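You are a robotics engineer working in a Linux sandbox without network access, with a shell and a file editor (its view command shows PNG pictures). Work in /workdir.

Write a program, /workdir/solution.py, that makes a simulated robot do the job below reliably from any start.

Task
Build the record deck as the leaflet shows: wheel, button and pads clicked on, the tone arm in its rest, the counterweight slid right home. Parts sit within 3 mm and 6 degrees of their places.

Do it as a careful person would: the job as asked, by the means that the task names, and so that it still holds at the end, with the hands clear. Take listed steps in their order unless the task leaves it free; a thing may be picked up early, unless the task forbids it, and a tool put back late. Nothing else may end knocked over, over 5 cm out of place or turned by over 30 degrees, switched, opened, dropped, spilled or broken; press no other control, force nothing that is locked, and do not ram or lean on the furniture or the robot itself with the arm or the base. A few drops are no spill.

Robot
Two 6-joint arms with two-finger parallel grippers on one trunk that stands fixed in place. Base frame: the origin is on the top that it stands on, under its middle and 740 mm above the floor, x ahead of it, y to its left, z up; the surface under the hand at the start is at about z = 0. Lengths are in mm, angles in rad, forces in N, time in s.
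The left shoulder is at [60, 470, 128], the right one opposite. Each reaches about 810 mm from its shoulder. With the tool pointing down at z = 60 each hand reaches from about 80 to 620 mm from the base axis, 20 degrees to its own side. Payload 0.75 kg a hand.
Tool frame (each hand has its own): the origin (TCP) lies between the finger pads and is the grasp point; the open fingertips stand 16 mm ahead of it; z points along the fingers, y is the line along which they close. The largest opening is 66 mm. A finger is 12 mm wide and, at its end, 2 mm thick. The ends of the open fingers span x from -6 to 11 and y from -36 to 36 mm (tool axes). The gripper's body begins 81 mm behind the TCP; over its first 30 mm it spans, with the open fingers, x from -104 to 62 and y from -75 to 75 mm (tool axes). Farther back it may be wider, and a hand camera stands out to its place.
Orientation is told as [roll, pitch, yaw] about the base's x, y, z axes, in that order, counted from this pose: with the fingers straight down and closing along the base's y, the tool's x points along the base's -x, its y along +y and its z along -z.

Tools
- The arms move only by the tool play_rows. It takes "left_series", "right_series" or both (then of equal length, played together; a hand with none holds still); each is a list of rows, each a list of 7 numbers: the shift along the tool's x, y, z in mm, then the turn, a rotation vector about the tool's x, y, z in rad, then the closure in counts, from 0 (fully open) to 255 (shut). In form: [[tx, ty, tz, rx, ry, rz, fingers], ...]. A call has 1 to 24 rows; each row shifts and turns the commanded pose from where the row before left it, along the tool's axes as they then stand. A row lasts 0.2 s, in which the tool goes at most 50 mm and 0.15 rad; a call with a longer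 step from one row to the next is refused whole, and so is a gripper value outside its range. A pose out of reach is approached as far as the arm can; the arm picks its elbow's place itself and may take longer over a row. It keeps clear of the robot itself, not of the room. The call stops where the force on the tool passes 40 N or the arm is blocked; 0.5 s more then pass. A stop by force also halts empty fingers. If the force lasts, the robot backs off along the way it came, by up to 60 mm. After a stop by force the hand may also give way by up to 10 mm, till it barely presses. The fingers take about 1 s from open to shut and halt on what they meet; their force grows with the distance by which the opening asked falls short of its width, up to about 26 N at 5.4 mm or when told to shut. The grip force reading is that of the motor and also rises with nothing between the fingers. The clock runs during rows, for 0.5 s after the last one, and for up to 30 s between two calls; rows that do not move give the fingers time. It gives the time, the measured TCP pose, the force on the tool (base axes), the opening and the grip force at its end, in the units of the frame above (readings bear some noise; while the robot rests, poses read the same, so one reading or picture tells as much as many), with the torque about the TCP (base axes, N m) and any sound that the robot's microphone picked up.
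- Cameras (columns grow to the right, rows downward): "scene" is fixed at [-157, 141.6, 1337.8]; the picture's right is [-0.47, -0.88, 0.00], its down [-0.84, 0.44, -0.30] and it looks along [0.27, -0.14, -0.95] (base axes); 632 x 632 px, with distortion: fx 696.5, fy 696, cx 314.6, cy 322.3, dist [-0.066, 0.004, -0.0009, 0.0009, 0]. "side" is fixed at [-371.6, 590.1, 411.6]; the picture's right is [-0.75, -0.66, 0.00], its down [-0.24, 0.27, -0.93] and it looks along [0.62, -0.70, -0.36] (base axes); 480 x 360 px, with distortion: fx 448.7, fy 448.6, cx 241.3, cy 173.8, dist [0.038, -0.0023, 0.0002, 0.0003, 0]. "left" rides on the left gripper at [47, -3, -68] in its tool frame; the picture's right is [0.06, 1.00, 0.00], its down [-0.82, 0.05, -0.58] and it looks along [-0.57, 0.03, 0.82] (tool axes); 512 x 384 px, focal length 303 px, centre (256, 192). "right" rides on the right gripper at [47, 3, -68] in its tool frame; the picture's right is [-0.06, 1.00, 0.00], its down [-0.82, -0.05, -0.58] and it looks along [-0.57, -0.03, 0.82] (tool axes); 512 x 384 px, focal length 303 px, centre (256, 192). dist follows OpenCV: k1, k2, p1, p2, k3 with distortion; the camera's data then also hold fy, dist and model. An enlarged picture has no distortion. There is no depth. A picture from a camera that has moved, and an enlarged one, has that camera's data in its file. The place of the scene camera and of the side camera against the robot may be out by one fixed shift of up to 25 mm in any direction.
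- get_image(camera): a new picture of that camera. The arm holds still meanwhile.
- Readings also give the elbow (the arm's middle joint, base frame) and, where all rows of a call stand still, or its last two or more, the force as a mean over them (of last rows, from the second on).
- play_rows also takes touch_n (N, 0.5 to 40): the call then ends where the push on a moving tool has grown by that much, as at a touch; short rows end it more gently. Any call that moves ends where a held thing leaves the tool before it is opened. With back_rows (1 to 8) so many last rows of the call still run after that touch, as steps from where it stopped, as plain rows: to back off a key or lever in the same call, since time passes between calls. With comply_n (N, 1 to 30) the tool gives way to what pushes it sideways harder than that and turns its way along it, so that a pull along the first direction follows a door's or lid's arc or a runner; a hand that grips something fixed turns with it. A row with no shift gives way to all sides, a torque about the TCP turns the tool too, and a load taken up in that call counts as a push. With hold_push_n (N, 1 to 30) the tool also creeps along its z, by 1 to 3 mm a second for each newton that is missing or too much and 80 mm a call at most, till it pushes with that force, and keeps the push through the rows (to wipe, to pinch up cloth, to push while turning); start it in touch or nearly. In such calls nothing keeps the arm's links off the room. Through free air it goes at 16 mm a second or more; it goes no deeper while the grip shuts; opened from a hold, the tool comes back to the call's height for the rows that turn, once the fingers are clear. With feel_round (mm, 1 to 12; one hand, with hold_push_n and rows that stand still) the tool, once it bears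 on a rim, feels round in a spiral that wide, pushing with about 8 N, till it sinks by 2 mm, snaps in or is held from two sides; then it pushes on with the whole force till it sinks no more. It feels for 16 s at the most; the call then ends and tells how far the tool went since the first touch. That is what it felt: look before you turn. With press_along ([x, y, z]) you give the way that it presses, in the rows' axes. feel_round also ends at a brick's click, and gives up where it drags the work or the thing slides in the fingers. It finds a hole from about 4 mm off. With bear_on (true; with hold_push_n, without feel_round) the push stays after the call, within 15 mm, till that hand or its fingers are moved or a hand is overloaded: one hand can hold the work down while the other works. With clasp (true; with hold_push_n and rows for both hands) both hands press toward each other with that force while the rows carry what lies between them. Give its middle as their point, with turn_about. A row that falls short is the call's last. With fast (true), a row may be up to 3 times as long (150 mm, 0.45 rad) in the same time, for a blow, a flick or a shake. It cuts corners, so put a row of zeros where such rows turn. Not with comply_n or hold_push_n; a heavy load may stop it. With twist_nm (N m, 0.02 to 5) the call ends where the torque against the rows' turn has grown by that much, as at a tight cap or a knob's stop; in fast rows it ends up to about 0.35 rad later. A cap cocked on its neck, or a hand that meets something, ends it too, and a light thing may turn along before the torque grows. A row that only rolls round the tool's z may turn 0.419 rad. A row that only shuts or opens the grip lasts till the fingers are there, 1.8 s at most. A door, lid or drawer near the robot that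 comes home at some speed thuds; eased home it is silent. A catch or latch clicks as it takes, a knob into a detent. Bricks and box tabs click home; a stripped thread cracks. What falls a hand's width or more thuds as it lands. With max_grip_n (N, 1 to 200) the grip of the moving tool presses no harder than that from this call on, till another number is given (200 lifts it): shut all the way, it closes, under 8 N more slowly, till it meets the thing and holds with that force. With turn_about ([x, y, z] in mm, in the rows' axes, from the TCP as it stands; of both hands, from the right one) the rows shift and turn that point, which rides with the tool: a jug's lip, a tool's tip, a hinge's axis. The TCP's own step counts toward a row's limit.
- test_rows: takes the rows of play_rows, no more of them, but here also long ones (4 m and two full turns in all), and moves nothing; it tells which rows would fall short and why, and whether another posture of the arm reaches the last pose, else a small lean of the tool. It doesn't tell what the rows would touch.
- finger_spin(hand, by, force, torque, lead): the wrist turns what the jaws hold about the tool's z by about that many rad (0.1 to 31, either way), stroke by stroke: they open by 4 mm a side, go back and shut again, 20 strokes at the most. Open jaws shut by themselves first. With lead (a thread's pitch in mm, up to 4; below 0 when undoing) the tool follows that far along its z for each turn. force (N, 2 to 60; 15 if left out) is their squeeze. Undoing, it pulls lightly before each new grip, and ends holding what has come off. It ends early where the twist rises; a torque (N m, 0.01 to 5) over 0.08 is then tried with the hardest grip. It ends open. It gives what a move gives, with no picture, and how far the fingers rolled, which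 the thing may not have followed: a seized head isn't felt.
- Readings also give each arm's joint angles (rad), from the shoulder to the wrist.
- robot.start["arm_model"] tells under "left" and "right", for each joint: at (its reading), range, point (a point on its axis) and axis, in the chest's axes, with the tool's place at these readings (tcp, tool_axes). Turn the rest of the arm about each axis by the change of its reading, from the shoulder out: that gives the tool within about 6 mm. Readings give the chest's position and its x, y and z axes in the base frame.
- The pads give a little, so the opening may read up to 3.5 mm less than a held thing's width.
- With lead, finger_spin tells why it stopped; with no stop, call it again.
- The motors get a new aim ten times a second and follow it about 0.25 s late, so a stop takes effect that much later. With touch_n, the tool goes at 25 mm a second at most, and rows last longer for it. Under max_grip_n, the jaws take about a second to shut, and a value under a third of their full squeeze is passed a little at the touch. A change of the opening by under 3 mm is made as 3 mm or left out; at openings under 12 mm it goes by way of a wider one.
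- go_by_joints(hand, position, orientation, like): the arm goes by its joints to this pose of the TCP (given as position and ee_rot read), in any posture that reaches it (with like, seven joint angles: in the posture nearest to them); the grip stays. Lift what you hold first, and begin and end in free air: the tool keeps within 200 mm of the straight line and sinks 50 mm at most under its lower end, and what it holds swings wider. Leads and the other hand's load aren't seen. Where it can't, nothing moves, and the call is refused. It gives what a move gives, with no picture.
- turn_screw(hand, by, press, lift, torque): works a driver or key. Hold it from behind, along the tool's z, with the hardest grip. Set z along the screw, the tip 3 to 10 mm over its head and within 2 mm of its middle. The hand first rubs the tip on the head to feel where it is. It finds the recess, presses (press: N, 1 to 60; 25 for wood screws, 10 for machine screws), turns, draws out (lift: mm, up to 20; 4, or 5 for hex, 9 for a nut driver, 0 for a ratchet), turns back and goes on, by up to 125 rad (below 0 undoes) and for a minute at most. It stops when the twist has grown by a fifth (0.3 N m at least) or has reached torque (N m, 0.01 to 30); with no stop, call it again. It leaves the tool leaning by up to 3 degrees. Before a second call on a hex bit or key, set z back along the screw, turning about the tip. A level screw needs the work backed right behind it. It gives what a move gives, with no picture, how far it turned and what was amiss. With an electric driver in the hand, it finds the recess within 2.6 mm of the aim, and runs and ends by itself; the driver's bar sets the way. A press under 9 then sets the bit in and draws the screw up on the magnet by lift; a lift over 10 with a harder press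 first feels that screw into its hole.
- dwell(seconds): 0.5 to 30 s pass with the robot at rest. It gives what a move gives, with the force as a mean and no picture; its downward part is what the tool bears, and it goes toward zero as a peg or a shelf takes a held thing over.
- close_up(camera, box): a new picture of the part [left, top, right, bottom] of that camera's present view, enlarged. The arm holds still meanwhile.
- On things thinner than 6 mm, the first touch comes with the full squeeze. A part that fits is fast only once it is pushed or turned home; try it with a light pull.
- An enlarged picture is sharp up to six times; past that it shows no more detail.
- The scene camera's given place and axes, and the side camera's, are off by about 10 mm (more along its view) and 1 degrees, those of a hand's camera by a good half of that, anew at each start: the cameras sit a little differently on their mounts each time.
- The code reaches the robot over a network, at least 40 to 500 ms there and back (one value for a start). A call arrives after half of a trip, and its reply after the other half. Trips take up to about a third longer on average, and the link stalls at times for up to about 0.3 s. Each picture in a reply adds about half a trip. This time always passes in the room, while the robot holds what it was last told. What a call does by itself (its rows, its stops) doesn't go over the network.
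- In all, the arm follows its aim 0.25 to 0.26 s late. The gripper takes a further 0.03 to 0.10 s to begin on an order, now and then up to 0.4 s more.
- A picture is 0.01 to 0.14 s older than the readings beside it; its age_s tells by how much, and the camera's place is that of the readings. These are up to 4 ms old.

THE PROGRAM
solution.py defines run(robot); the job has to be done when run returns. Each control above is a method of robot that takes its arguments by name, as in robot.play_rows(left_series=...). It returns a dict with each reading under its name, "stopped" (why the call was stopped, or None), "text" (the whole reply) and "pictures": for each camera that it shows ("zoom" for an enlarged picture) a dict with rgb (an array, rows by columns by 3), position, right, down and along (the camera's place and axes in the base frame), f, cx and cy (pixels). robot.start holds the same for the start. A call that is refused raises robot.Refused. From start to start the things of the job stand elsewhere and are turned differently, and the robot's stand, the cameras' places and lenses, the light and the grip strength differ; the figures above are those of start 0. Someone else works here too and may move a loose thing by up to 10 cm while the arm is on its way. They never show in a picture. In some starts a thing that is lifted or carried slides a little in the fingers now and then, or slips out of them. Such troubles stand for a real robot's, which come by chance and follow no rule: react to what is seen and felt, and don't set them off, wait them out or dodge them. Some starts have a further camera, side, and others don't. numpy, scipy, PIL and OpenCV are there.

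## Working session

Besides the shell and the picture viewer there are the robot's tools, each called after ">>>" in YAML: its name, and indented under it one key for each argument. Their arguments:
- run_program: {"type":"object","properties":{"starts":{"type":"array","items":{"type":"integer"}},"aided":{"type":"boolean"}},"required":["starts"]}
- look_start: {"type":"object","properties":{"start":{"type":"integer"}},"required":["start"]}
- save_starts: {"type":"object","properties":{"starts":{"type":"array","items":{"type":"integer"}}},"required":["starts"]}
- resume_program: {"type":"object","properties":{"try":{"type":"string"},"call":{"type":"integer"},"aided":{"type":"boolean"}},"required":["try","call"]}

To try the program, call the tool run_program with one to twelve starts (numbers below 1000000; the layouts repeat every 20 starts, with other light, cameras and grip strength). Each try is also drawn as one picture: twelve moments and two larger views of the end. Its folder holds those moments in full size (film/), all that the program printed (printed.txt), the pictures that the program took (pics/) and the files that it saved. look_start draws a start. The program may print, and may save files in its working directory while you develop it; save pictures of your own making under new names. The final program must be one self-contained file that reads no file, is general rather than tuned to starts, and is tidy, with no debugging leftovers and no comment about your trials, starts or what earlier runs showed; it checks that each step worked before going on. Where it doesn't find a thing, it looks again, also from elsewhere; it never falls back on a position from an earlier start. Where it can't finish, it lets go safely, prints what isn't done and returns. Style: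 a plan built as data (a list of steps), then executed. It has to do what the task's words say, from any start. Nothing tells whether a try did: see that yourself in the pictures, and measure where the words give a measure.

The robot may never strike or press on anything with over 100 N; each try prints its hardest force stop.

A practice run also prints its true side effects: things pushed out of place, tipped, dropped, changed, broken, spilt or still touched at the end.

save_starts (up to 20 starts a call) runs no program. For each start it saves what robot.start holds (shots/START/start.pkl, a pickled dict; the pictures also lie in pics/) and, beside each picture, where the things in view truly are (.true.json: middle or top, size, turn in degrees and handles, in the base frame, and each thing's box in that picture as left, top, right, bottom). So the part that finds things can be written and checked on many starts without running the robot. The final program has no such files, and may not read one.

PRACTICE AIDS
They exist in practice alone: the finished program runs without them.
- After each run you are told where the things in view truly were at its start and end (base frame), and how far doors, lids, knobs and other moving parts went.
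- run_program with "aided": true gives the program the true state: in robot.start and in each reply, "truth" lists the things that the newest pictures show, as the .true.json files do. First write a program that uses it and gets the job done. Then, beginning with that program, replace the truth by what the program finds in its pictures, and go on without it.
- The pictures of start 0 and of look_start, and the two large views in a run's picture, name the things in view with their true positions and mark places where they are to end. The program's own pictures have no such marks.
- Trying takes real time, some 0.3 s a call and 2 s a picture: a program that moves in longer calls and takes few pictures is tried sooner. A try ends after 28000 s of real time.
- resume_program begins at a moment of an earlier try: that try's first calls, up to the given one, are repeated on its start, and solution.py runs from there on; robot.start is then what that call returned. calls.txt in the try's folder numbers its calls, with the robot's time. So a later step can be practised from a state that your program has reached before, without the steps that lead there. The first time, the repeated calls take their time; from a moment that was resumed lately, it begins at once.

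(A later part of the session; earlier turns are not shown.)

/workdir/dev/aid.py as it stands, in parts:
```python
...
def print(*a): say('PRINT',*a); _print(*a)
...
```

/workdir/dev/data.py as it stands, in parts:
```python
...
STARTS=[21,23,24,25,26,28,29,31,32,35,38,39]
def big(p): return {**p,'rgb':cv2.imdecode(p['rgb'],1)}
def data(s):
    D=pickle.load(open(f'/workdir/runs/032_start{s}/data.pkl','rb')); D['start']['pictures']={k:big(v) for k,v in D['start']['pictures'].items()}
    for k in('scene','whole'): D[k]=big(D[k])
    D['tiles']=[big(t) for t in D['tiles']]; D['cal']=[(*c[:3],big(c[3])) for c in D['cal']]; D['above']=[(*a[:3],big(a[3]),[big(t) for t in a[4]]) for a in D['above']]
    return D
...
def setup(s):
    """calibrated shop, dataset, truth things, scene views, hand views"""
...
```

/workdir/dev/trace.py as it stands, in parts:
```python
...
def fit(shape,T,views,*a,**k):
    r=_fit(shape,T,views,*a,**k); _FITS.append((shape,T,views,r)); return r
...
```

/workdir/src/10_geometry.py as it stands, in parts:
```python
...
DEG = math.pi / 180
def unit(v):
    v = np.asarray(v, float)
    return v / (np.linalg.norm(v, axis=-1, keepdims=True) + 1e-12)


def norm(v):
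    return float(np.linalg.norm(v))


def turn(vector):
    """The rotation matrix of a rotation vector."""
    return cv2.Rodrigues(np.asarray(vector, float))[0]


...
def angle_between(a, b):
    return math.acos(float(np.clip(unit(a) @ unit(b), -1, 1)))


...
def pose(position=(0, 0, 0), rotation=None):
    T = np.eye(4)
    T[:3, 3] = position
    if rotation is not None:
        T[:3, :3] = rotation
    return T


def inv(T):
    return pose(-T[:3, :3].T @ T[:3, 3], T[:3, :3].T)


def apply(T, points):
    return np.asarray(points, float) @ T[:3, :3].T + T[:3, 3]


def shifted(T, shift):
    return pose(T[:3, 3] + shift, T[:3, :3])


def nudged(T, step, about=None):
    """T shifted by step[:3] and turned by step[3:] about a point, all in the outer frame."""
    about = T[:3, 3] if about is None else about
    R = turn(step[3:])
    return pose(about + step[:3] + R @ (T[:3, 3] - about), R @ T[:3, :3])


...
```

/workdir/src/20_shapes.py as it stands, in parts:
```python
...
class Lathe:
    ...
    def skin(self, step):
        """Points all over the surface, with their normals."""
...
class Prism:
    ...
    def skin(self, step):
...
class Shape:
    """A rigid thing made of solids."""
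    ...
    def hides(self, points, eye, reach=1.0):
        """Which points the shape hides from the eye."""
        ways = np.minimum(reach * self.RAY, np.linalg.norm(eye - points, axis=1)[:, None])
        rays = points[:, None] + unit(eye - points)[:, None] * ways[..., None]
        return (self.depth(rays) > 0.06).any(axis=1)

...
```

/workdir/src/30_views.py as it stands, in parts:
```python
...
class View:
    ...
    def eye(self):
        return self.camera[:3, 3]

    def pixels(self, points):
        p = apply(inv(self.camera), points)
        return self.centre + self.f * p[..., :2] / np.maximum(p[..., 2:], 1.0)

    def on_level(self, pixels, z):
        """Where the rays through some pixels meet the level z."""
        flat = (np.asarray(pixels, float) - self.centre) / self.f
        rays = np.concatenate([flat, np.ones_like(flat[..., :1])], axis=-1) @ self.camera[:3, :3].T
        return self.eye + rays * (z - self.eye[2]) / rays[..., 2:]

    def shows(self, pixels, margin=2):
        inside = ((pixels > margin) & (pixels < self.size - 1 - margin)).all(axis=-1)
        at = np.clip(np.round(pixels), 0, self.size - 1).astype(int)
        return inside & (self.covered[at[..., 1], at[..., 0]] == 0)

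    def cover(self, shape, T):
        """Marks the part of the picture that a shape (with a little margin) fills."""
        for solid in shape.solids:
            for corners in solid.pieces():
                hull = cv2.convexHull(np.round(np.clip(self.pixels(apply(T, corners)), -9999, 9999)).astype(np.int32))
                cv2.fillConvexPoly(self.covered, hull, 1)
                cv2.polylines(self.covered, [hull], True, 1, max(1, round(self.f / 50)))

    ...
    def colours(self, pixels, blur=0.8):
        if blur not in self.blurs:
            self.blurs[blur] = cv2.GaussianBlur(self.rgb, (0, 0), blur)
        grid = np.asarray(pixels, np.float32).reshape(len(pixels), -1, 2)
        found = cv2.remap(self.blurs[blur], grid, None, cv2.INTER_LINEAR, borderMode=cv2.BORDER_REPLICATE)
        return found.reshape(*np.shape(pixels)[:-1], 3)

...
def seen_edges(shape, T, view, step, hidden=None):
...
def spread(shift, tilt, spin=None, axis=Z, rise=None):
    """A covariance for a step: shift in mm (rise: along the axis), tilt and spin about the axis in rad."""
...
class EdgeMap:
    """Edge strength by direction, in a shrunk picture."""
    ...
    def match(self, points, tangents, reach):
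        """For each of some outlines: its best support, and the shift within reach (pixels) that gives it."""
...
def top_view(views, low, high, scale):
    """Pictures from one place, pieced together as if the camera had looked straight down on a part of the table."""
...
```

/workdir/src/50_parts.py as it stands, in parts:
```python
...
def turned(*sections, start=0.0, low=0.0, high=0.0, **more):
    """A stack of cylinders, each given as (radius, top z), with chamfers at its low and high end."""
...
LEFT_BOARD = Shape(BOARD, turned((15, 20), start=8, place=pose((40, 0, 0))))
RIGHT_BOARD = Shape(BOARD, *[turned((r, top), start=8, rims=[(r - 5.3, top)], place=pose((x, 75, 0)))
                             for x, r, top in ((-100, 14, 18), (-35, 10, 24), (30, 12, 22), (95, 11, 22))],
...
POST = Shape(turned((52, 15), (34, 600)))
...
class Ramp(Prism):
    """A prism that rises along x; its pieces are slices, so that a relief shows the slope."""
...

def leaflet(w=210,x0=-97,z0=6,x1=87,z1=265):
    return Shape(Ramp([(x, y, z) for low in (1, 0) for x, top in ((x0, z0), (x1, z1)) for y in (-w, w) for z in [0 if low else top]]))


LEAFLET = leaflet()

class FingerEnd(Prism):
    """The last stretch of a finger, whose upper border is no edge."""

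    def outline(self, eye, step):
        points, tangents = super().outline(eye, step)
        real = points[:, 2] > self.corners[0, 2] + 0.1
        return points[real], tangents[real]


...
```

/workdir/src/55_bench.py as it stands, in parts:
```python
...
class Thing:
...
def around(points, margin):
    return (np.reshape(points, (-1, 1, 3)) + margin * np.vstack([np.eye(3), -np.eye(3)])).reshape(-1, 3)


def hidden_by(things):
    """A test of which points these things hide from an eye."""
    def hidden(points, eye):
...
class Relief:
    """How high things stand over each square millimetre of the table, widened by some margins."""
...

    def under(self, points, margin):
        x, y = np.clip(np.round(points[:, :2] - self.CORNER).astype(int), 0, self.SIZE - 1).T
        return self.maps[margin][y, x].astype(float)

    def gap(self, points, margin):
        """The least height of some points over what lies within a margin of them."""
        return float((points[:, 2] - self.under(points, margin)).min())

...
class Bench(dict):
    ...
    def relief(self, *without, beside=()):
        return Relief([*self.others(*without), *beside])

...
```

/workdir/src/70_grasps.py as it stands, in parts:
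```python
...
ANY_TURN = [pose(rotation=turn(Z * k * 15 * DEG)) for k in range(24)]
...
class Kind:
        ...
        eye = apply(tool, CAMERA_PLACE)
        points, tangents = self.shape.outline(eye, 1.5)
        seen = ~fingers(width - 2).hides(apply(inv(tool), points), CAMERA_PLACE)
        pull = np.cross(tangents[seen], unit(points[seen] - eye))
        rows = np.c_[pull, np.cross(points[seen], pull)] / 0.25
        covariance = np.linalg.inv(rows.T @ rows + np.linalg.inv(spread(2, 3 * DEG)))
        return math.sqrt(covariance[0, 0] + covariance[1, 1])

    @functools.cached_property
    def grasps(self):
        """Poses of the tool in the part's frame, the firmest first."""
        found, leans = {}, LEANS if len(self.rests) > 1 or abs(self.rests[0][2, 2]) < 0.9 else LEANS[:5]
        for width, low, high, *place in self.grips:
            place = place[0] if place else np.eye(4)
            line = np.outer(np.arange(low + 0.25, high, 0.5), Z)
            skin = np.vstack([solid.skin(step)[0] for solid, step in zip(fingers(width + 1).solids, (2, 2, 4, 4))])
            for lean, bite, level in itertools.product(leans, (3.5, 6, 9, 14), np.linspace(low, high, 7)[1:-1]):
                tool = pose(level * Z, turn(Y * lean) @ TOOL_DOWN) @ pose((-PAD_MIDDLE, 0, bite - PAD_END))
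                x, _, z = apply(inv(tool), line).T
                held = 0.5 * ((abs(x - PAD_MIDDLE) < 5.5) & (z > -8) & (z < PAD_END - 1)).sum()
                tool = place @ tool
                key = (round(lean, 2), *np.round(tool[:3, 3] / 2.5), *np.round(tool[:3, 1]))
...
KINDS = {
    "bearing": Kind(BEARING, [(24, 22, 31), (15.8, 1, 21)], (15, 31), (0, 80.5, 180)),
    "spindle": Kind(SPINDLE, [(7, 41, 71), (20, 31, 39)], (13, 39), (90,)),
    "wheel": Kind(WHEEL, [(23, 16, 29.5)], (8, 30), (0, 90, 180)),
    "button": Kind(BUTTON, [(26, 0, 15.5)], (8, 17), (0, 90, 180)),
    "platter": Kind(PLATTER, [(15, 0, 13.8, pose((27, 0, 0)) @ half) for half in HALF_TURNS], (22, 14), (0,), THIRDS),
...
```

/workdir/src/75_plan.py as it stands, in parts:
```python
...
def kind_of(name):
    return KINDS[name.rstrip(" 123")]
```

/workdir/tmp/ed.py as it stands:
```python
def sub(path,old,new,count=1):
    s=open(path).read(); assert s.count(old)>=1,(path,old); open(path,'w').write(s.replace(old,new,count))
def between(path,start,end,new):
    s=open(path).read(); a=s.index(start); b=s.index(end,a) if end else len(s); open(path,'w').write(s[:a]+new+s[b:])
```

View /workdir/tmp/m.png

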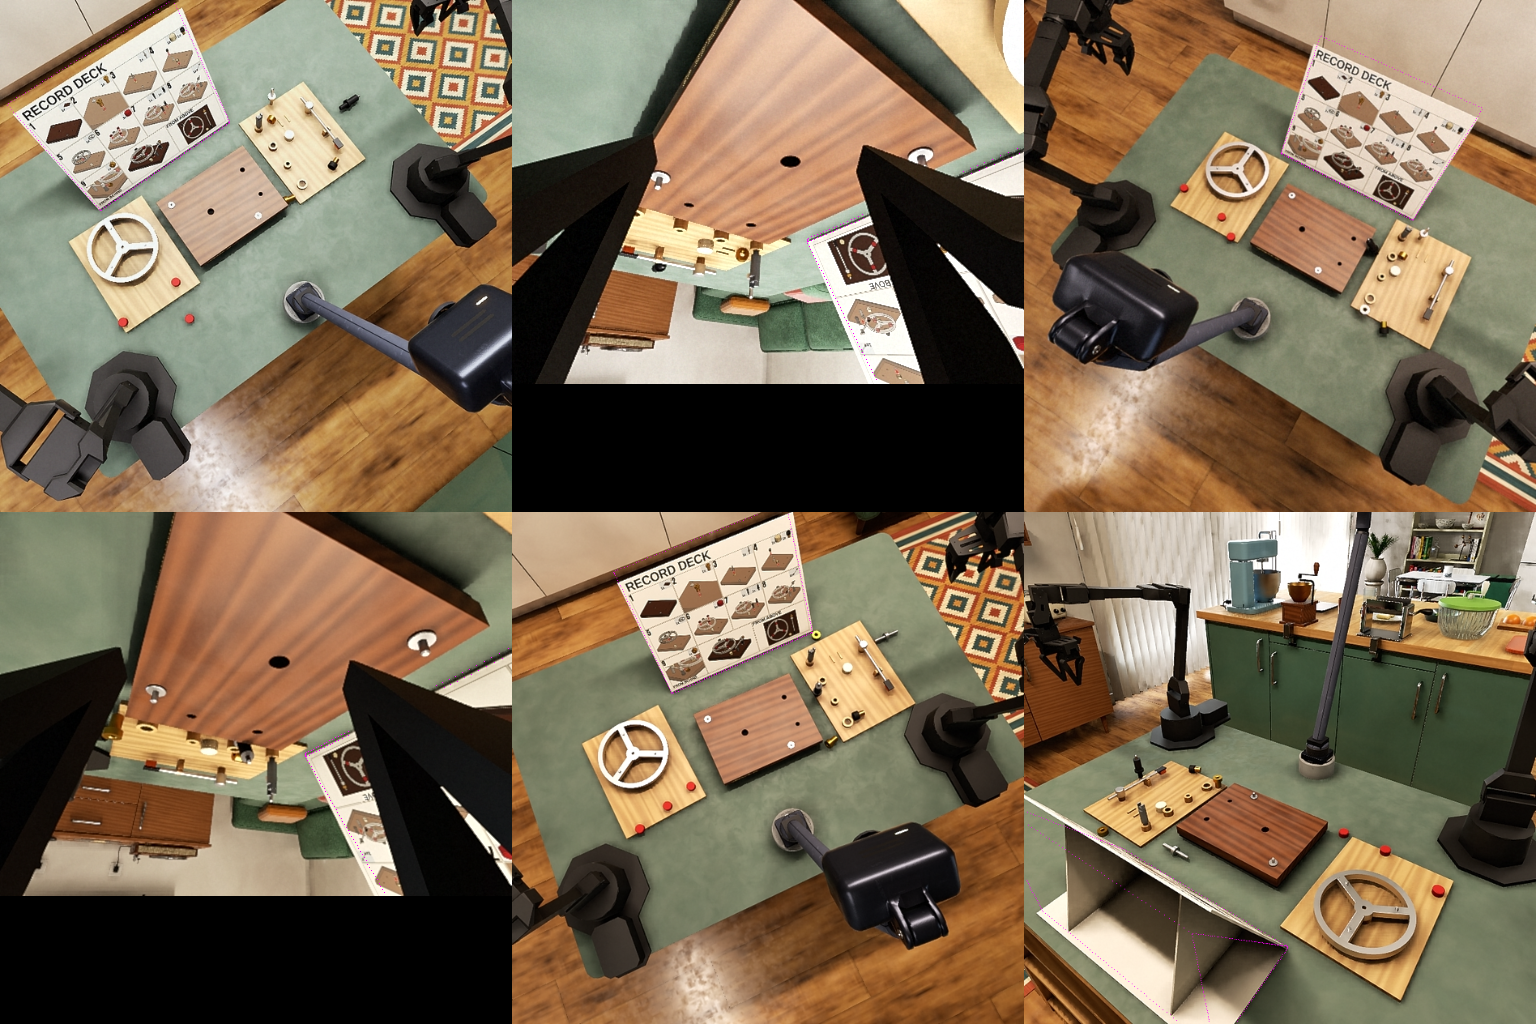

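```bash
cd /workdir && cat > tmp/e.py <<'E'
exec(open('/workdir/tmp/ed.py').read())
between('src/50_parts.py','def leaflet(','class FingerEnd(','''LEAFLET = Shape(Ramp([(x, y, z + lift) for lift in (-3, 0) for x, z in ((-97, 5), (87, 265)) for y in (-210, 210)]))


''')
sub('src/50_parts.py','''turned((r, top), start=8, rims=[(r - 5.3, top)], place''','''turned((r, top), start=8, rims=[(r - 5.3, top)], bore=r - 5.4, place''')
sub('src/55_bench.py','''    def under(self''','''    @functools.cached_property
    def floor(self):
        """The height of what is broad enough to lie on."""
        return cv2.erode(cv2.morphologyEx(self.maps[2], cv2.MORPH_OPEN, np.ones((41, 41))), np.ones((9, 9)))

    def under(self''')
sub('src/55_bench.py','''        return self.maps[margin][y, x].astype(float)''','''        return (self.maps[margin] if margin else self.floor)[y, x].astype(float)''')
E
python3 tmp/e.py; cat > src/72_search.py <<'E'
# ---------------------------------------------------------------- finding loose parts in views from above

Find = collections.namedtuple("Find", "evidence kind T support")
SIGHT_ANGLES = np.arange(0, 181, 5) * DEG


@functools.lru_cache(None)
def stencils(kind):
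    """A part's outlines about its middle, seen from SIGHT_ANGLES off its axis: points, tangents and lengths."""
    found = []
    for angle in SIGHT_ANGLES:
        points, tangents = kind.shape.outline(kind.middle + turn(Y * angle) @ (330 * Z), 1.0)
        chosen = np.arange(56) * len(points) // 56
        found.append((points[chosen] - kind.middle, tangents[chosen], len(points)))
    return [np.array(column) for column in zip(*found)]


@functools.lru_cache(None)
def attitudes(kind):
    """Directions that a part's axis may have, and by how much those in which it rests are favoured."""
    pitch = 4.2 / np.linalg.norm(kind.shape.corners - kind.middle, axis=1).max()
    rests = [angle_between(rest[:3, 2], Z) for rest in kind.rests]
    tilts = [(tilt, 1.0) for tilt in {0.0, *rests}] + [(tilt, 0.85) for tilt in np.arange(pitch, math.pi - pitch / 2, pitch)]
    found = [(turn(Z * yaw) @ turn(Y * tilt) @ Z, favour) for tilt, favour in tilts
             for yaw in np.linspace(0, 2 * math.pi, 1 + int(2 * math.pi * math.sin(tilt) / pitch), endpoint=False)]
    return [np.array(column) for column in zip(*found)]


class Search:
    """Looks for small parts among the edges that the things on the bench don't explain."""

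    def __init__(self, things, views):
        self.things, self.views = things, views
        self.hidden, self.relief = hidden_by(things), Relief(things)

    def spots(self, edges):
        """The pixels round which unexplained edges crowd."""
        view, strength = edges.view, edges.strength.copy()
        for thing in self.things:
            for pixel in seen_edges(thing.shape, thing.T, view, 1.0)[2] if thing.shape is not LEAFLET else ():
                cv2.circle(strength, np.round((pixel + 0.5) * edges.factor - 0.5).astype(int), 2, 0, -1)
        crowd = cv2.GaussianBlur(np.maximum(strength - 0.35, 0), (0, 0), 6)
        for _ in range(24):
            _, most, _, at = cv2.minMaxLoc(crowd)
            if most < 0.022:
                return
            cv2.circle(crowd, at, 15, 0, -1)
            yield (np.array(at) + 0.5) / edges.factor

    def guesses(self, kind, edges, pixel):
        """A few unlike poses in which a part's outline matches the edges near a pixel."""
        view, (axes, favours), (points, tangents, lengths) = edges.view, attitudes(kind), stencils(kind)
        spot = view.on_level(pixel, 15 + self.relief.under(view.on_level(pixel[None], 20), 0)[0])
        sight = unit(view.eye - spot)
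        sideways = unit(np.cross(axes, sight))
        frames = np.stack([np.cross(sideways, axes), sideways, axes], axis=1)
        angle = np.round(np.arccos(axes @ sight) / SIGHT_ANGLES[1]).astype(int)
        scale = view.f / (view.eye[2] - spot[2])
        supports, shifts = edges.match(spot + points[angle] @ frames, tangents[angle] @ frames, 15 * scale)
        scores = favours * lengths[angle] * (supports - 0.22)
        for _ in range(3):
            k = scores.argmax()
            middle = spot + view.camera[:3, :2] @ shifts[k] / scale
            yield scores[k], self.dropped(kind, pose(middle, frames[k].T) @ pose(-kind.middle), view)
            scores = np.where(axes @ axes[k] > 0.85, -np.inf, scores)

    def dropped(self, kind, T, view):
        """Pose T, shifted along the line of sight till the part lies on what is under it."""
        sight = view.eye - apply(T, kind.middle)
        for _ in range(3):
            T = shifted(T, -sight / sight[2] * self.relief.gap(apply(T, kind.shape.corners), 0))
        return T

    def measured(self, kind, T):
        """Fits a part to all views that show it."""
        middle = apply(T, kind.middle)
        views = [view for view in self.views if view.shows(view.pixels(around(middle, 8))).any()]
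        spins = ANY_TURN[:1] if kind.is_round else ANY_TURN[:12:3]
        slack = spread(4, 8 * DEG, 1e-4 if kind.is_round else 20 * DEG, T[:3, 2])
        best = max((fit(kind.shape, T @ spin, views, slack, 3.5, 1.2, self.hidden, middle) for spin in spins),
                   key=lambda f: f.evidence)
        return Find(best.evidence, kind, best.T, best.support)

    def proposals(self, kinds):
        rated = collections.defaultdict(list)
        for view in self.views:
            edges = EdgeMap(view, 0.75 * view.eye[2] / view.f)
            for pixel, kind in itertools.product(self.spots(edges), kinds):
                rated[kind] += self.guesses(kind, edges, pixel)
        return rated
E
cat > dev/srch1.py <<'E'
exec(open('/workdir/dev/data.py').read())
SMALL=['bearing','spindle','wheel','button','pad','rest','pillar','weight']; NM={v:k for k,v in KINDS.items()}
def prep(s):
    shop,D=setup(s); th=D['things']; th['leaflet'].shape=LEAFLET; th['post'].shape=POST
    big=[t for k,t in th.items() if k.rstrip(' 123') not in SMALL]; views=[]
    for i,vs in enumerate(D['hv']):
        c=np.array([(170,280),(220,-260),(420,-300)][i]); v=top_view(vs,c-200,c+200,1.6); views.append(v)
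        for t in big:
            if t.name in('leaflet','post','left base','right base'): v.cover(t.shape,t.T)
    for t in big:
        if t.name in('left board','right board','platter','tone arm'): t.T=fit(t.shape,t.T,views,spread(2,1e-4,DEG,rise=.1),2.5,1.5).T
    return D,th,big,views
if __name__=='__main__':
  for s in map(int,sys.argv[1:]):
    D,th,big,views=prep(s); S=Search(big,views); t0=time.time()
    R=S.proposals([KINDS[k] for k in SMALL]); t1=time.time(); print(s,'prop %.1fs'%(t1-t0),len(R[KINDS['pad']])//3)
    for k in SMALL:
        K=KINDS[k]; tr=[apply(t.T,K.middle) for n,t in th.items() if n.startswith(k)]; chosen=[]
        for sc,T in sorted(R[K],key=lambda r:-r[0]):
            if len(chosen)<8 and all(norm(apply(T,K.middle)-apply(o,K.middle))>5 or T[:3,2]@o[:3,2]<.95 for _,o in chosen): chosen.append((sc,T))
        out=[]
        for sc,T in chosen:
            f=S.measured(K,T); d=min(norm(apply(f.T,K.middle)-m) for m in tr)
            out.append(('*' if d<4 else '')+'%.0f:%.0f/%.2f'%(sc,f.evidence,f.support))
        print('  %-8s'%k,' '.join(out))
    print('  fits %.1fs'%(time.time()-t1))
E
python3 dev/srch1.py 21 23 25
```

```text
21 prop 9.7s 72
  bearing  110:18/0.32 103:18/0.33 100:18/0.31 97:82/0.45 88:26/0.33 84:8/0.28 84:21/0.37 84:40/0.56
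  spindle  *106:123/0.75 *103:94/0.60 85:106/0.71 82:29/0.45 75:18/0.39 74:-24/0.19 74:28/0.37 73:24/0.36
  wheel    128:47/0.46 114:43/0.46 112:6/0.26 *108:206/0.72 107:37/0.52 93:23/0.31 92:33/0.42 91:16/0.36
  button   *125:93/0.48 122:32/0.39 107:12/0.32 89:22/0.35 87:20/0.29 86:16/0.32 85:56/0.57 84:15/0.32
  pad      *115:80/0.69 *112:92/0.76 *89:39/0.51 *88:27/0.40 83:55/0.55 82:35/0.51 82:47/0.51 78:10/0.33
  rest     120:72/0.48 116:59/0.42 114:51/0.41 109:61/0.46 107:42/0.40 106:64/0.45 104:80/0.56 103:20/0.32
  pillar   105:30/0.40 100:24/0.34 *98:40/0.40 90:36/0.34 89:-13/0.23 89:13/0.30 88:16/0.33 86:-1/0.25
  weight   78:16/0.35 75:48/0.63 75:57/0.63 75:33/0.52 74:49/0.65 73:57/0.63 72:25/0.42 71:25/0.42
  fits 2.9sTraceback (most recent call last):
  File "/workdir/dev/srch1.py", line 15, in <module>
    D,th,big,views=prep(s); S=Search(big,views); t0=time.time()
                   ~~~~^^^
  File "/workdir/dev/srch1.py", line 4, in prep
    shop,D=setup(s); th=D['things']; th['leaflet'].shape=LEAFLET; th['post'].shape=POST
           ~~~~~^^^
  File "<string>", line 13, in setup
  File "<string>", line 5, in data
TypeError: 'list' object is not callable
```

```bash
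cd /workdir && sed -i 's/def big(p)/def unpng(p)/; s/big(/unpng(/g' dev/data.py && cat > tmp/t.py <<'E'
__name__='x'; exec(open('/workdir/dev/srch1.py').read())
import matplotlib; 
E
python3 tmp/t.py; cat > tmp/t.py <<'E'
__name__='x'; exec(open('/workdir/dev/srch1.py').read())
samples=collections.defaultdict(list); TR={}
for s in STARTS:
    D,th,big,views=prep(s); S=Search(big,views); out=[]; TR[s]={}
    for n,t in th.items():
        if t in big: continue
        K=kind_of(n); m=apply(t.T,K.middle)
        f=max((S.measured(K,nudged(t.T,np.r_[0,0,0,0,0,a*DEG],m)) for a in ((0,) if abs(t.T[2,2])>.999 else (0,90,180,270))),key=lambda f:f.evidence)
        out.append('%s %.0f/%.2f'%(n[:5],f.evidence,f.support)); TR[s][n]=(f.T,f.evidence,f.support)
        if f.support<.45: continue
        for v in views:
            ref=np.median(v.rgb[v.covered==0][::7][(lambda c:c[:,1]>c[:,0])(v.rgb[v.covered==0][::7])],axis=0)
            for so in K.shape.solids:
                p,nn=so.skin(2.5); p,nn=apply(f.T,p),nn@f.T[:3,:3].T
                ok=((unit(v.eye-p)*nn).sum(1)>.45)&~K.shape.hides(apply(inv(f.T),p),apply(inv(f.T),v.eye))&v.shows(v.pixels(p))&~S.hidden(p,v.eye)
                if ok.sum()>10 and so.paint: samples[so.paint].append(np.c_[v.colours(v.pixels(p[ok])[None])[0],np.tile(ref,(ok.sum(),1))])
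        for v in views:
            ref=np.median(v.rgb[v.covered==0][::7][(lambda c:c[:,1]>c[:,0])(v.rgb[v.covered==0][::7])],axis=0)
            for nm,T,pts in (('pine',th['right board'].T,np.random.uniform((-130,-100,8),(130,100,8),(30,3))),('walnut',th['plinth'].T,np.random.uniform((-90,-130,0),(90,130,0),(30,3))),('table',th['plinth'].T,np.random.uniform((-160,-300,-38),(-130,300,-38),(30,3)))):
                p=apply(T,pts); ok=v.shows(v.pixels(p))
                if ok.any(): samples[nm].append(np.c_[v.colours(v.pixels(p[ok])[None])[0],np.tile(ref,(ok.sum(),1))])
    print(s,' | '.join(out))
pickle.dump((dict(samples),TR),open('tmp/paint.pkl','wb'))
E
time python3 tmp/t.py
```

```text
21 beari 105/0.68 | spind 124/0.75 | pilla 136/0.77 | rest 134/0.70 | weigh 69/0.70 | wheel 207/0.72 | butto 157/0.60 | pad 1 50/0.73 | pad 2 79/0.69 | pad 3 92/0.76
23 beari 73/0.64 | spind 94/0.66 | pilla 8/0.35 | rest 96/0.58 | weigh 116/0.62 | wheel 81/0.62 | butto 129/0.54 | pad 1 45/0.75 | pad 2 88/0.74 | pad 3 85/0.72
24 beari 81/0.55 | spind 60/0.56 | pilla 206/0.61 | rest 114/0.59 | weigh 76/0.74 | wheel 85/0.60 | butto 137/0.59 | pad 1 56/0.62 | pad 2 90/0.74 | pad 3 95/0.77Traceback (most recent call last):
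  File "/workdir/tmp/t.py", line 2, in <module>
    import matplotlib;
    ^^^^^^^^^^^^^^^^^
ModuleNotFoundError: No module named 'matplotlib'
Traceback (most recent call last):
  File "/workdir/tmp/t.py", line 8, in <module>
    f=max((S.measured(K,nudged(t.T,np.r_[0,0,0,0,0,a*DEG],m)) for a in ((0,) if abs(t.T[2,2])>.999 else (0,90,180,270))),key=lambda f:f.evidence)
  File "/workdir/tmp/t.py", line 8, in <genexpr>
    f=max((S.measured(K,nudged(t.T,np.r_[0,0,0,0,0,a*DEG],m)) for a in ((0,) if abs(t.T[2,2])>.999 else (0,90,180,270))),key=lambda f:f.evidence)
           ~~~~~~~~~~^^^^^^^^^^^^^^^^^^^^^^^^^^^^^^^^^^^^^^^^
  File "/workdir/src/72_search.py", line 80, in measured
    best = max((fit(kind.shape, T @ spin, views, slack, 3.5, 1.2, self.hidden, middle) for spin in spins),
  File "/workdir/src/72_search.py", line 80, in <genexpr>
    best = max((fit(kind.shape, T @ spin, views, slack, 3.5, 1.2, self.hidden, middle) for spin in spins),
                ~~~^^^^^^^^^^^^^^^^^^^^^^^^^^^^^^^^^^^^^^^^^^^^^^^^^^^^^^^^^^^^^^^^^^^
  File "/workdir/src/30_views.py", line 119, in fit
    finest = min(norm(T[:3, 3] - v.eye) / v.f for v in views)
ValueError: min() iterable argument is empty

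real	0m11.740s
user	0m11.452s
sys	0m0.347s
```

```bash
cd /workdir && wc -l src/*.py dev/*.py && cat build.sh && cat src/00_head.py src/10_geometry.py src/20_shapes.py
```

```text
    10 src/00_head.py
    74 src/10_geometry.py
   136 src/20_shapes.py
   235 src/30_views.py
    85 src/40_kinematics.py
   108 src/50_parts.py
   111 src/55_bench.py
   310 src/60_hand.py
    80 src/65_calibration.py
   199 src/70_grasps.py
    90 src/72_search.py
    23 src/75_plan.py
    92 src/80_shop.py
   341 src/85_work.py
    43 dev/aid.py
    11 dev/cal0.py
    13 dev/cal2.py
    38 dev/calib1.py
    14 dev/calib3.py
    15 dev/calib4.py
    34 dev/calib5.py
     9 dev/calls.py
    21 dev/data.py
    15 dev/exp1.py
    26 dev/exp10.py
    33 dev/exp11.py
    20 dev/exp2.py
    20 dev/exp3.py
    20 dev/exp4.py
    17 dev/exp5.py
    19 dev/exp6.py
    10 dev/exp7.py
    10 dev/exp8.py
    18 dev/exp9.py
   146 dev/exp_common.py
    31 dev/finger1.py
    19 dev/finger2.py
    26 dev/fread.py
    10 dev/fric1.py
    11 dev/fric2.py
    15 dev/kfit.py
    83 dev/lib.py
    28 dev/parts1.py
    45 dev/parts2.py
    39 dev/parts3.py
    17 dev/plan1.py
     8 dev/plinth0.py
    19 dev/plinth1.py
    26 dev/srch1.py
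    22 dev/strokes.py
    13 dev/t1.py
     5 dev/t2.py
    11 dev/tips.py
    85 dev/trace.py
    29 dev/world.py
    10 dev/zero.py
  2998 total
#!/bin/bash
# usage: build.sh [extra files...]  -> solution.py
cd /workdir
python3 - "$@" <<'PY'
import glob,sys
parts=[open(f).read().rstrip('\n') for f in sorted(glob.glob('src/*.py'))+sys.argv[1:]]
open('solution.py','w').write('\n\n\n'.join(parts)+'\n')
PY
python3 -m py_compile solution.py && wc -l solution.py
import collections
import contextlib
import functools
import itertools
import math
import re

import cv2
import numpy as np
from scipy.spatial.transform import Rotation
# ---------------------------------------------------------------- geometry

X, Y, Z = np.eye(3)
DEG = math.pi / 180


def unit(v):
    v = np.asarray(v, float)
    return v / (np.linalg.norm(v, axis=-1, keepdims=True) + 1e-12)


def norm(v):
    return float(np.linalg.norm(v))


def turn(vector):
    """The rotation matrix of a rotation vector."""
    return cv2.Rodrigues(np.asarray(vector, float))[0]


def turn_of(rotation):
    return Rotation.from_matrix(rotation[:3, :3]).as_rotvec()


def angle_between(a, b):
    return math.acos(float(np.clip(unit(a) @ unit(b), -1, 1)))


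def swing(a, b):
    """The shortest rotation that takes direction a to direction b."""
    axis = np.cross(a, b)
    if norm(axis) < 1e-9:
        axis = np.cross(a, X if abs(unit(a)[0]) < 0.9 else Y)
    return turn(unit(axis) * angle_between(a, b))


def wrap(angle, period=2 * math.pi):
    return (angle + period / 2) % period - period / 2


def pose(position=(0, 0, 0), rotation=None):
    T = np.eye(4)
    T[:3, 3] = position
    if rotation is not None:
        T[:3, :3] = rotation
    return T


def inv(T):
    return pose(-T[:3, :3].T @ T[:3, 3], T[:3, :3].T)


def apply(T, points):
    return np.asarray(points, float) @ T[:3, :3].T + T[:3, 3]


def shifted(T, shift):
    return pose(T[:3, 3] + shift, T[:3, :3])


def nudged(T, step, about=None):
    """T shifted by step[:3] and turned by step[3:] about a point, all in the outer frame."""
    about = T[:3, 3] if about is None else about
    R = turn(step[3:])
    return pose(about + step[:3] + R @ (T[:3, 3] - about), R @ T[:3, :3])


def difference(A, B):
    """The step that nudges B onto A."""
    return np.r_[A[:3, 3] - B[:3, 3], turn_of(A[:3, :3] @ B[:3, :3].T)]


def heading(T):
    return math.atan2(T[1, 0], T[0, 0])
# ---------------------------------------------------------------- solids and their outlines

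class Lathe:
    """A turned solid about its z axis: an outer profile of (radius, z), and rims of its bore."""

    def __init__(self, profile, rims=(), bore=0.0, place=None, paint=None):
        self.profile = np.array(profile, float)
        self.rims = np.unique(np.array(list(profile) + list(rims), float), axis=0)
        self.bore = bore
        self.place = np.eye(4) if place is None else place
        self.back = np.linalg.inv(self.place)
        self.paint = paint

    def depth(self, points):
        """How far points lie inside (below zero: outside)."""
        p = apply(self.back, points)
        r, z = np.hypot(p[..., 0], p[..., 1]), p[..., 2]
        radii, heights = self.profile.T
        radial = np.interp(z, heights + 1e-6 * np.arange(len(heights)), radii) - r
        if self.bore:
            radial = np.minimum(radial, r - self.bore)
        return np.minimum(radial, np.minimum(z - heights[0], heights[-1] - z))

    def outline(self, eye, step):
        points, tangents = [], []
        for r, z in self.rims:
            n = max(12, int(2 * math.pi * r / step))
            a = (np.arange(n) + 0.5) * 2 * math.pi / n
            points.append(np.c_[r * np.cos(a), r * np.sin(a), np.full(n, z)])
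            tangents.append(np.c_[-np.sin(a), np.cos(a), np.zeros(n)])
        e = apply(self.back, eye)
        for (r0, z0), (r1, z1) in zip(self.profile, self.profile[1:]):
            if z1 - z0 < 1.5 or abs(r1 - r0) > 1e-6 or math.hypot(e[0], e[1]) < 1.05 * r0:
                continue
            n = max(2, int((z1 - z0) / step))
            z = z0 + (np.arange(n) + 0.5) * (z1 - z0) / n
            for side in (-1, 1):
                a = math.atan2(e[1], e[0]) + side * math.acos(r0 / math.hypot(e[0], e[1]))
                points.append(np.c_[np.full(n, r0 * math.cos(a)), np.full(n, r0 * math.sin(a)), z])
                tangents.append(np.tile(Z, (n, 1)))
        return apply(self.place, np.vstack(points)), np.vstack(tangents) @ self.place[:3, :3].T

    def pieces(self):
        """The corners of convex pieces that make up the solid."""
        a = np.linspace(0, 2 * math.pi, 25)
        circle = np.c_[np.cos(a), np.sin(a), np.zeros(25)]
        for (r0, z0), (r1, z1) in zip(self.profile, self.profile[1:]):
            rims = np.array([r * circle + z * Z for r, z in ((r0, z0), (r1, z1), (self.bore, z0), (self.bore, z1))])
            for sector in [rims[:, k:k + 2] for k in range(24)] if self.bore > 20 else [rims[:2]] if z1 > z0 else []:
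                yield apply(self.place, sector.reshape(-1, 3))

    def skin(self, step):
        """Points all over the surface, with their normals."""
        points, normals = [], []
        closed = np.vstack([[self.bore, self.profile[0, 1]], self.profile, [self.bore, self.profile[-1, 1]]])
        for p, q in zip(closed, closed[1:]):
            if norm(q - p) < 1e-6:
                continue
            along = unit(q - p)
            m = max(1, round(norm(q - p) / step))
            for r, z in p + np.outer((np.arange(m) + 0.5) / m, q - p):
                a = np.linspace(0, 2 * math.pi, max(4, int(2 * math.pi * r / step)), endpoint=False)
                points.append(np.c_[r * np.cos(a), r * np.sin(a), np.full(len(a), z)])
                normals.append(np.c_[along[1] * np.cos(a), along[1] * np.sin(a), np.full(len(a), -along[0])])
        return apply(self.place, np.vstack(points)), np.vstack(normals) @ self.place[:3, :3].T


class Prism:
    """A convex solid with eight corners, ordered like those of a box (z slowest, y fastest)."""

    FACES = ((0, 1, 3, 2), (4, 5, 7, 6), (0, 1, 5, 4), (2, 3, 7, 6), (0, 2, 6, 4), (1, 3, 7, 5))

    def __init__(self, corners, place=None, paint=None):
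        self.corners = apply(np.eye(4) if place is None else place, corners)
        self.faces = self.corners[np.array(self.FACES)]
        normals = unit(np.cross(self.faces[:, 2] - self.faces[:, 0], self.faces[:, 3] - self.faces[:, 1]))
        outward = self.faces.mean(axis=1) - self.corners.mean(axis=0)
        self.normals = normals * np.sign((normals * outward).sum(axis=1))[:, None]
        self.levels = np.einsum("fi,fci->fc", self.normals, self.faces).max(axis=1)
        self.paint = paint

    def depth(self, points):
        return (self.levels - points @ self.normals.T).min(axis=-1)

    def outline(self, eye, step):
        points, tangents = [], []
        for i, j in itertools.combinations(range(8), 2):
            if i ^ j in (1, 2, 4):
                edge = self.corners[j] - self.corners[i]
                n = max(2, min(60, int(norm(edge) / step)))
                points.append(self.corners[i] + np.outer((np.arange(n) + 0.5) / n, edge))
                tangents.append(np.tile(unit(edge), (n, 1)))
        return np.vstack(points), np.vstack(tangents)

    def pieces(self):
        yield self.corners

    def skin(self, step):
        points, normals = [], []
        for (a, b, c, d), normal in zip(self.faces, self.normals):
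            u, v = (np.linspace(0, 1, 2 + int(norm(e) / step))[:, None] for e in (b - a, d - a))
            near, far = a + u * (b - a), d + u * (c - d)
            points.append((near[:, None] + v * (far - near)[:, None]).reshape(-1, 3))
            normals.append(np.tile(normal, (len(points[-1]), 1)))
        return np.vstack(points), np.vstack(normals)


def block(low, high, **more):
    xs, ys, zs = zip(low, high)
    return Prism([(x, y, z) for z in zs for x in xs for y in ys], **more)


class Shape:
    """A rigid thing made of solids."""

    RAY = np.r_[0.4, 0.8, 1.4, 2.2, 3.2, np.arange(4.5, 30, 2), np.arange(31, 90, 4)]

    def __init__(self, *solids):
        self.solids = solids
        self.corners = np.vstack([piece for s in solids for piece in s.pieces()])

    def depth(self, points):
        return np.max([s.depth(points) for s in self.solids], axis=0)

    def hides(self, points, eye, reach=1.0):
        """Which points the shape hides from the eye."""
        ways = np.minimum(reach * self.RAY, np.linalg.norm(eye - points, axis=1)[:, None])
        rays = points[:, None] + unit(eye - points)[:, None] * ways[..., None]
        return (self.depth(rays) > 0.06).any(axis=1)

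    def outline(self, eye, step):
        """Points and tangents of the edges that are seen from the eye."""
        parts = [s.outline(eye, step) for s in self.solids]
        points, tangents = (np.vstack(p) for p in zip(*parts))
        seen = ~self.hides(points, eye) & (self.depth(points) < 0.06)
        return points[seen], tangents[seen]
```

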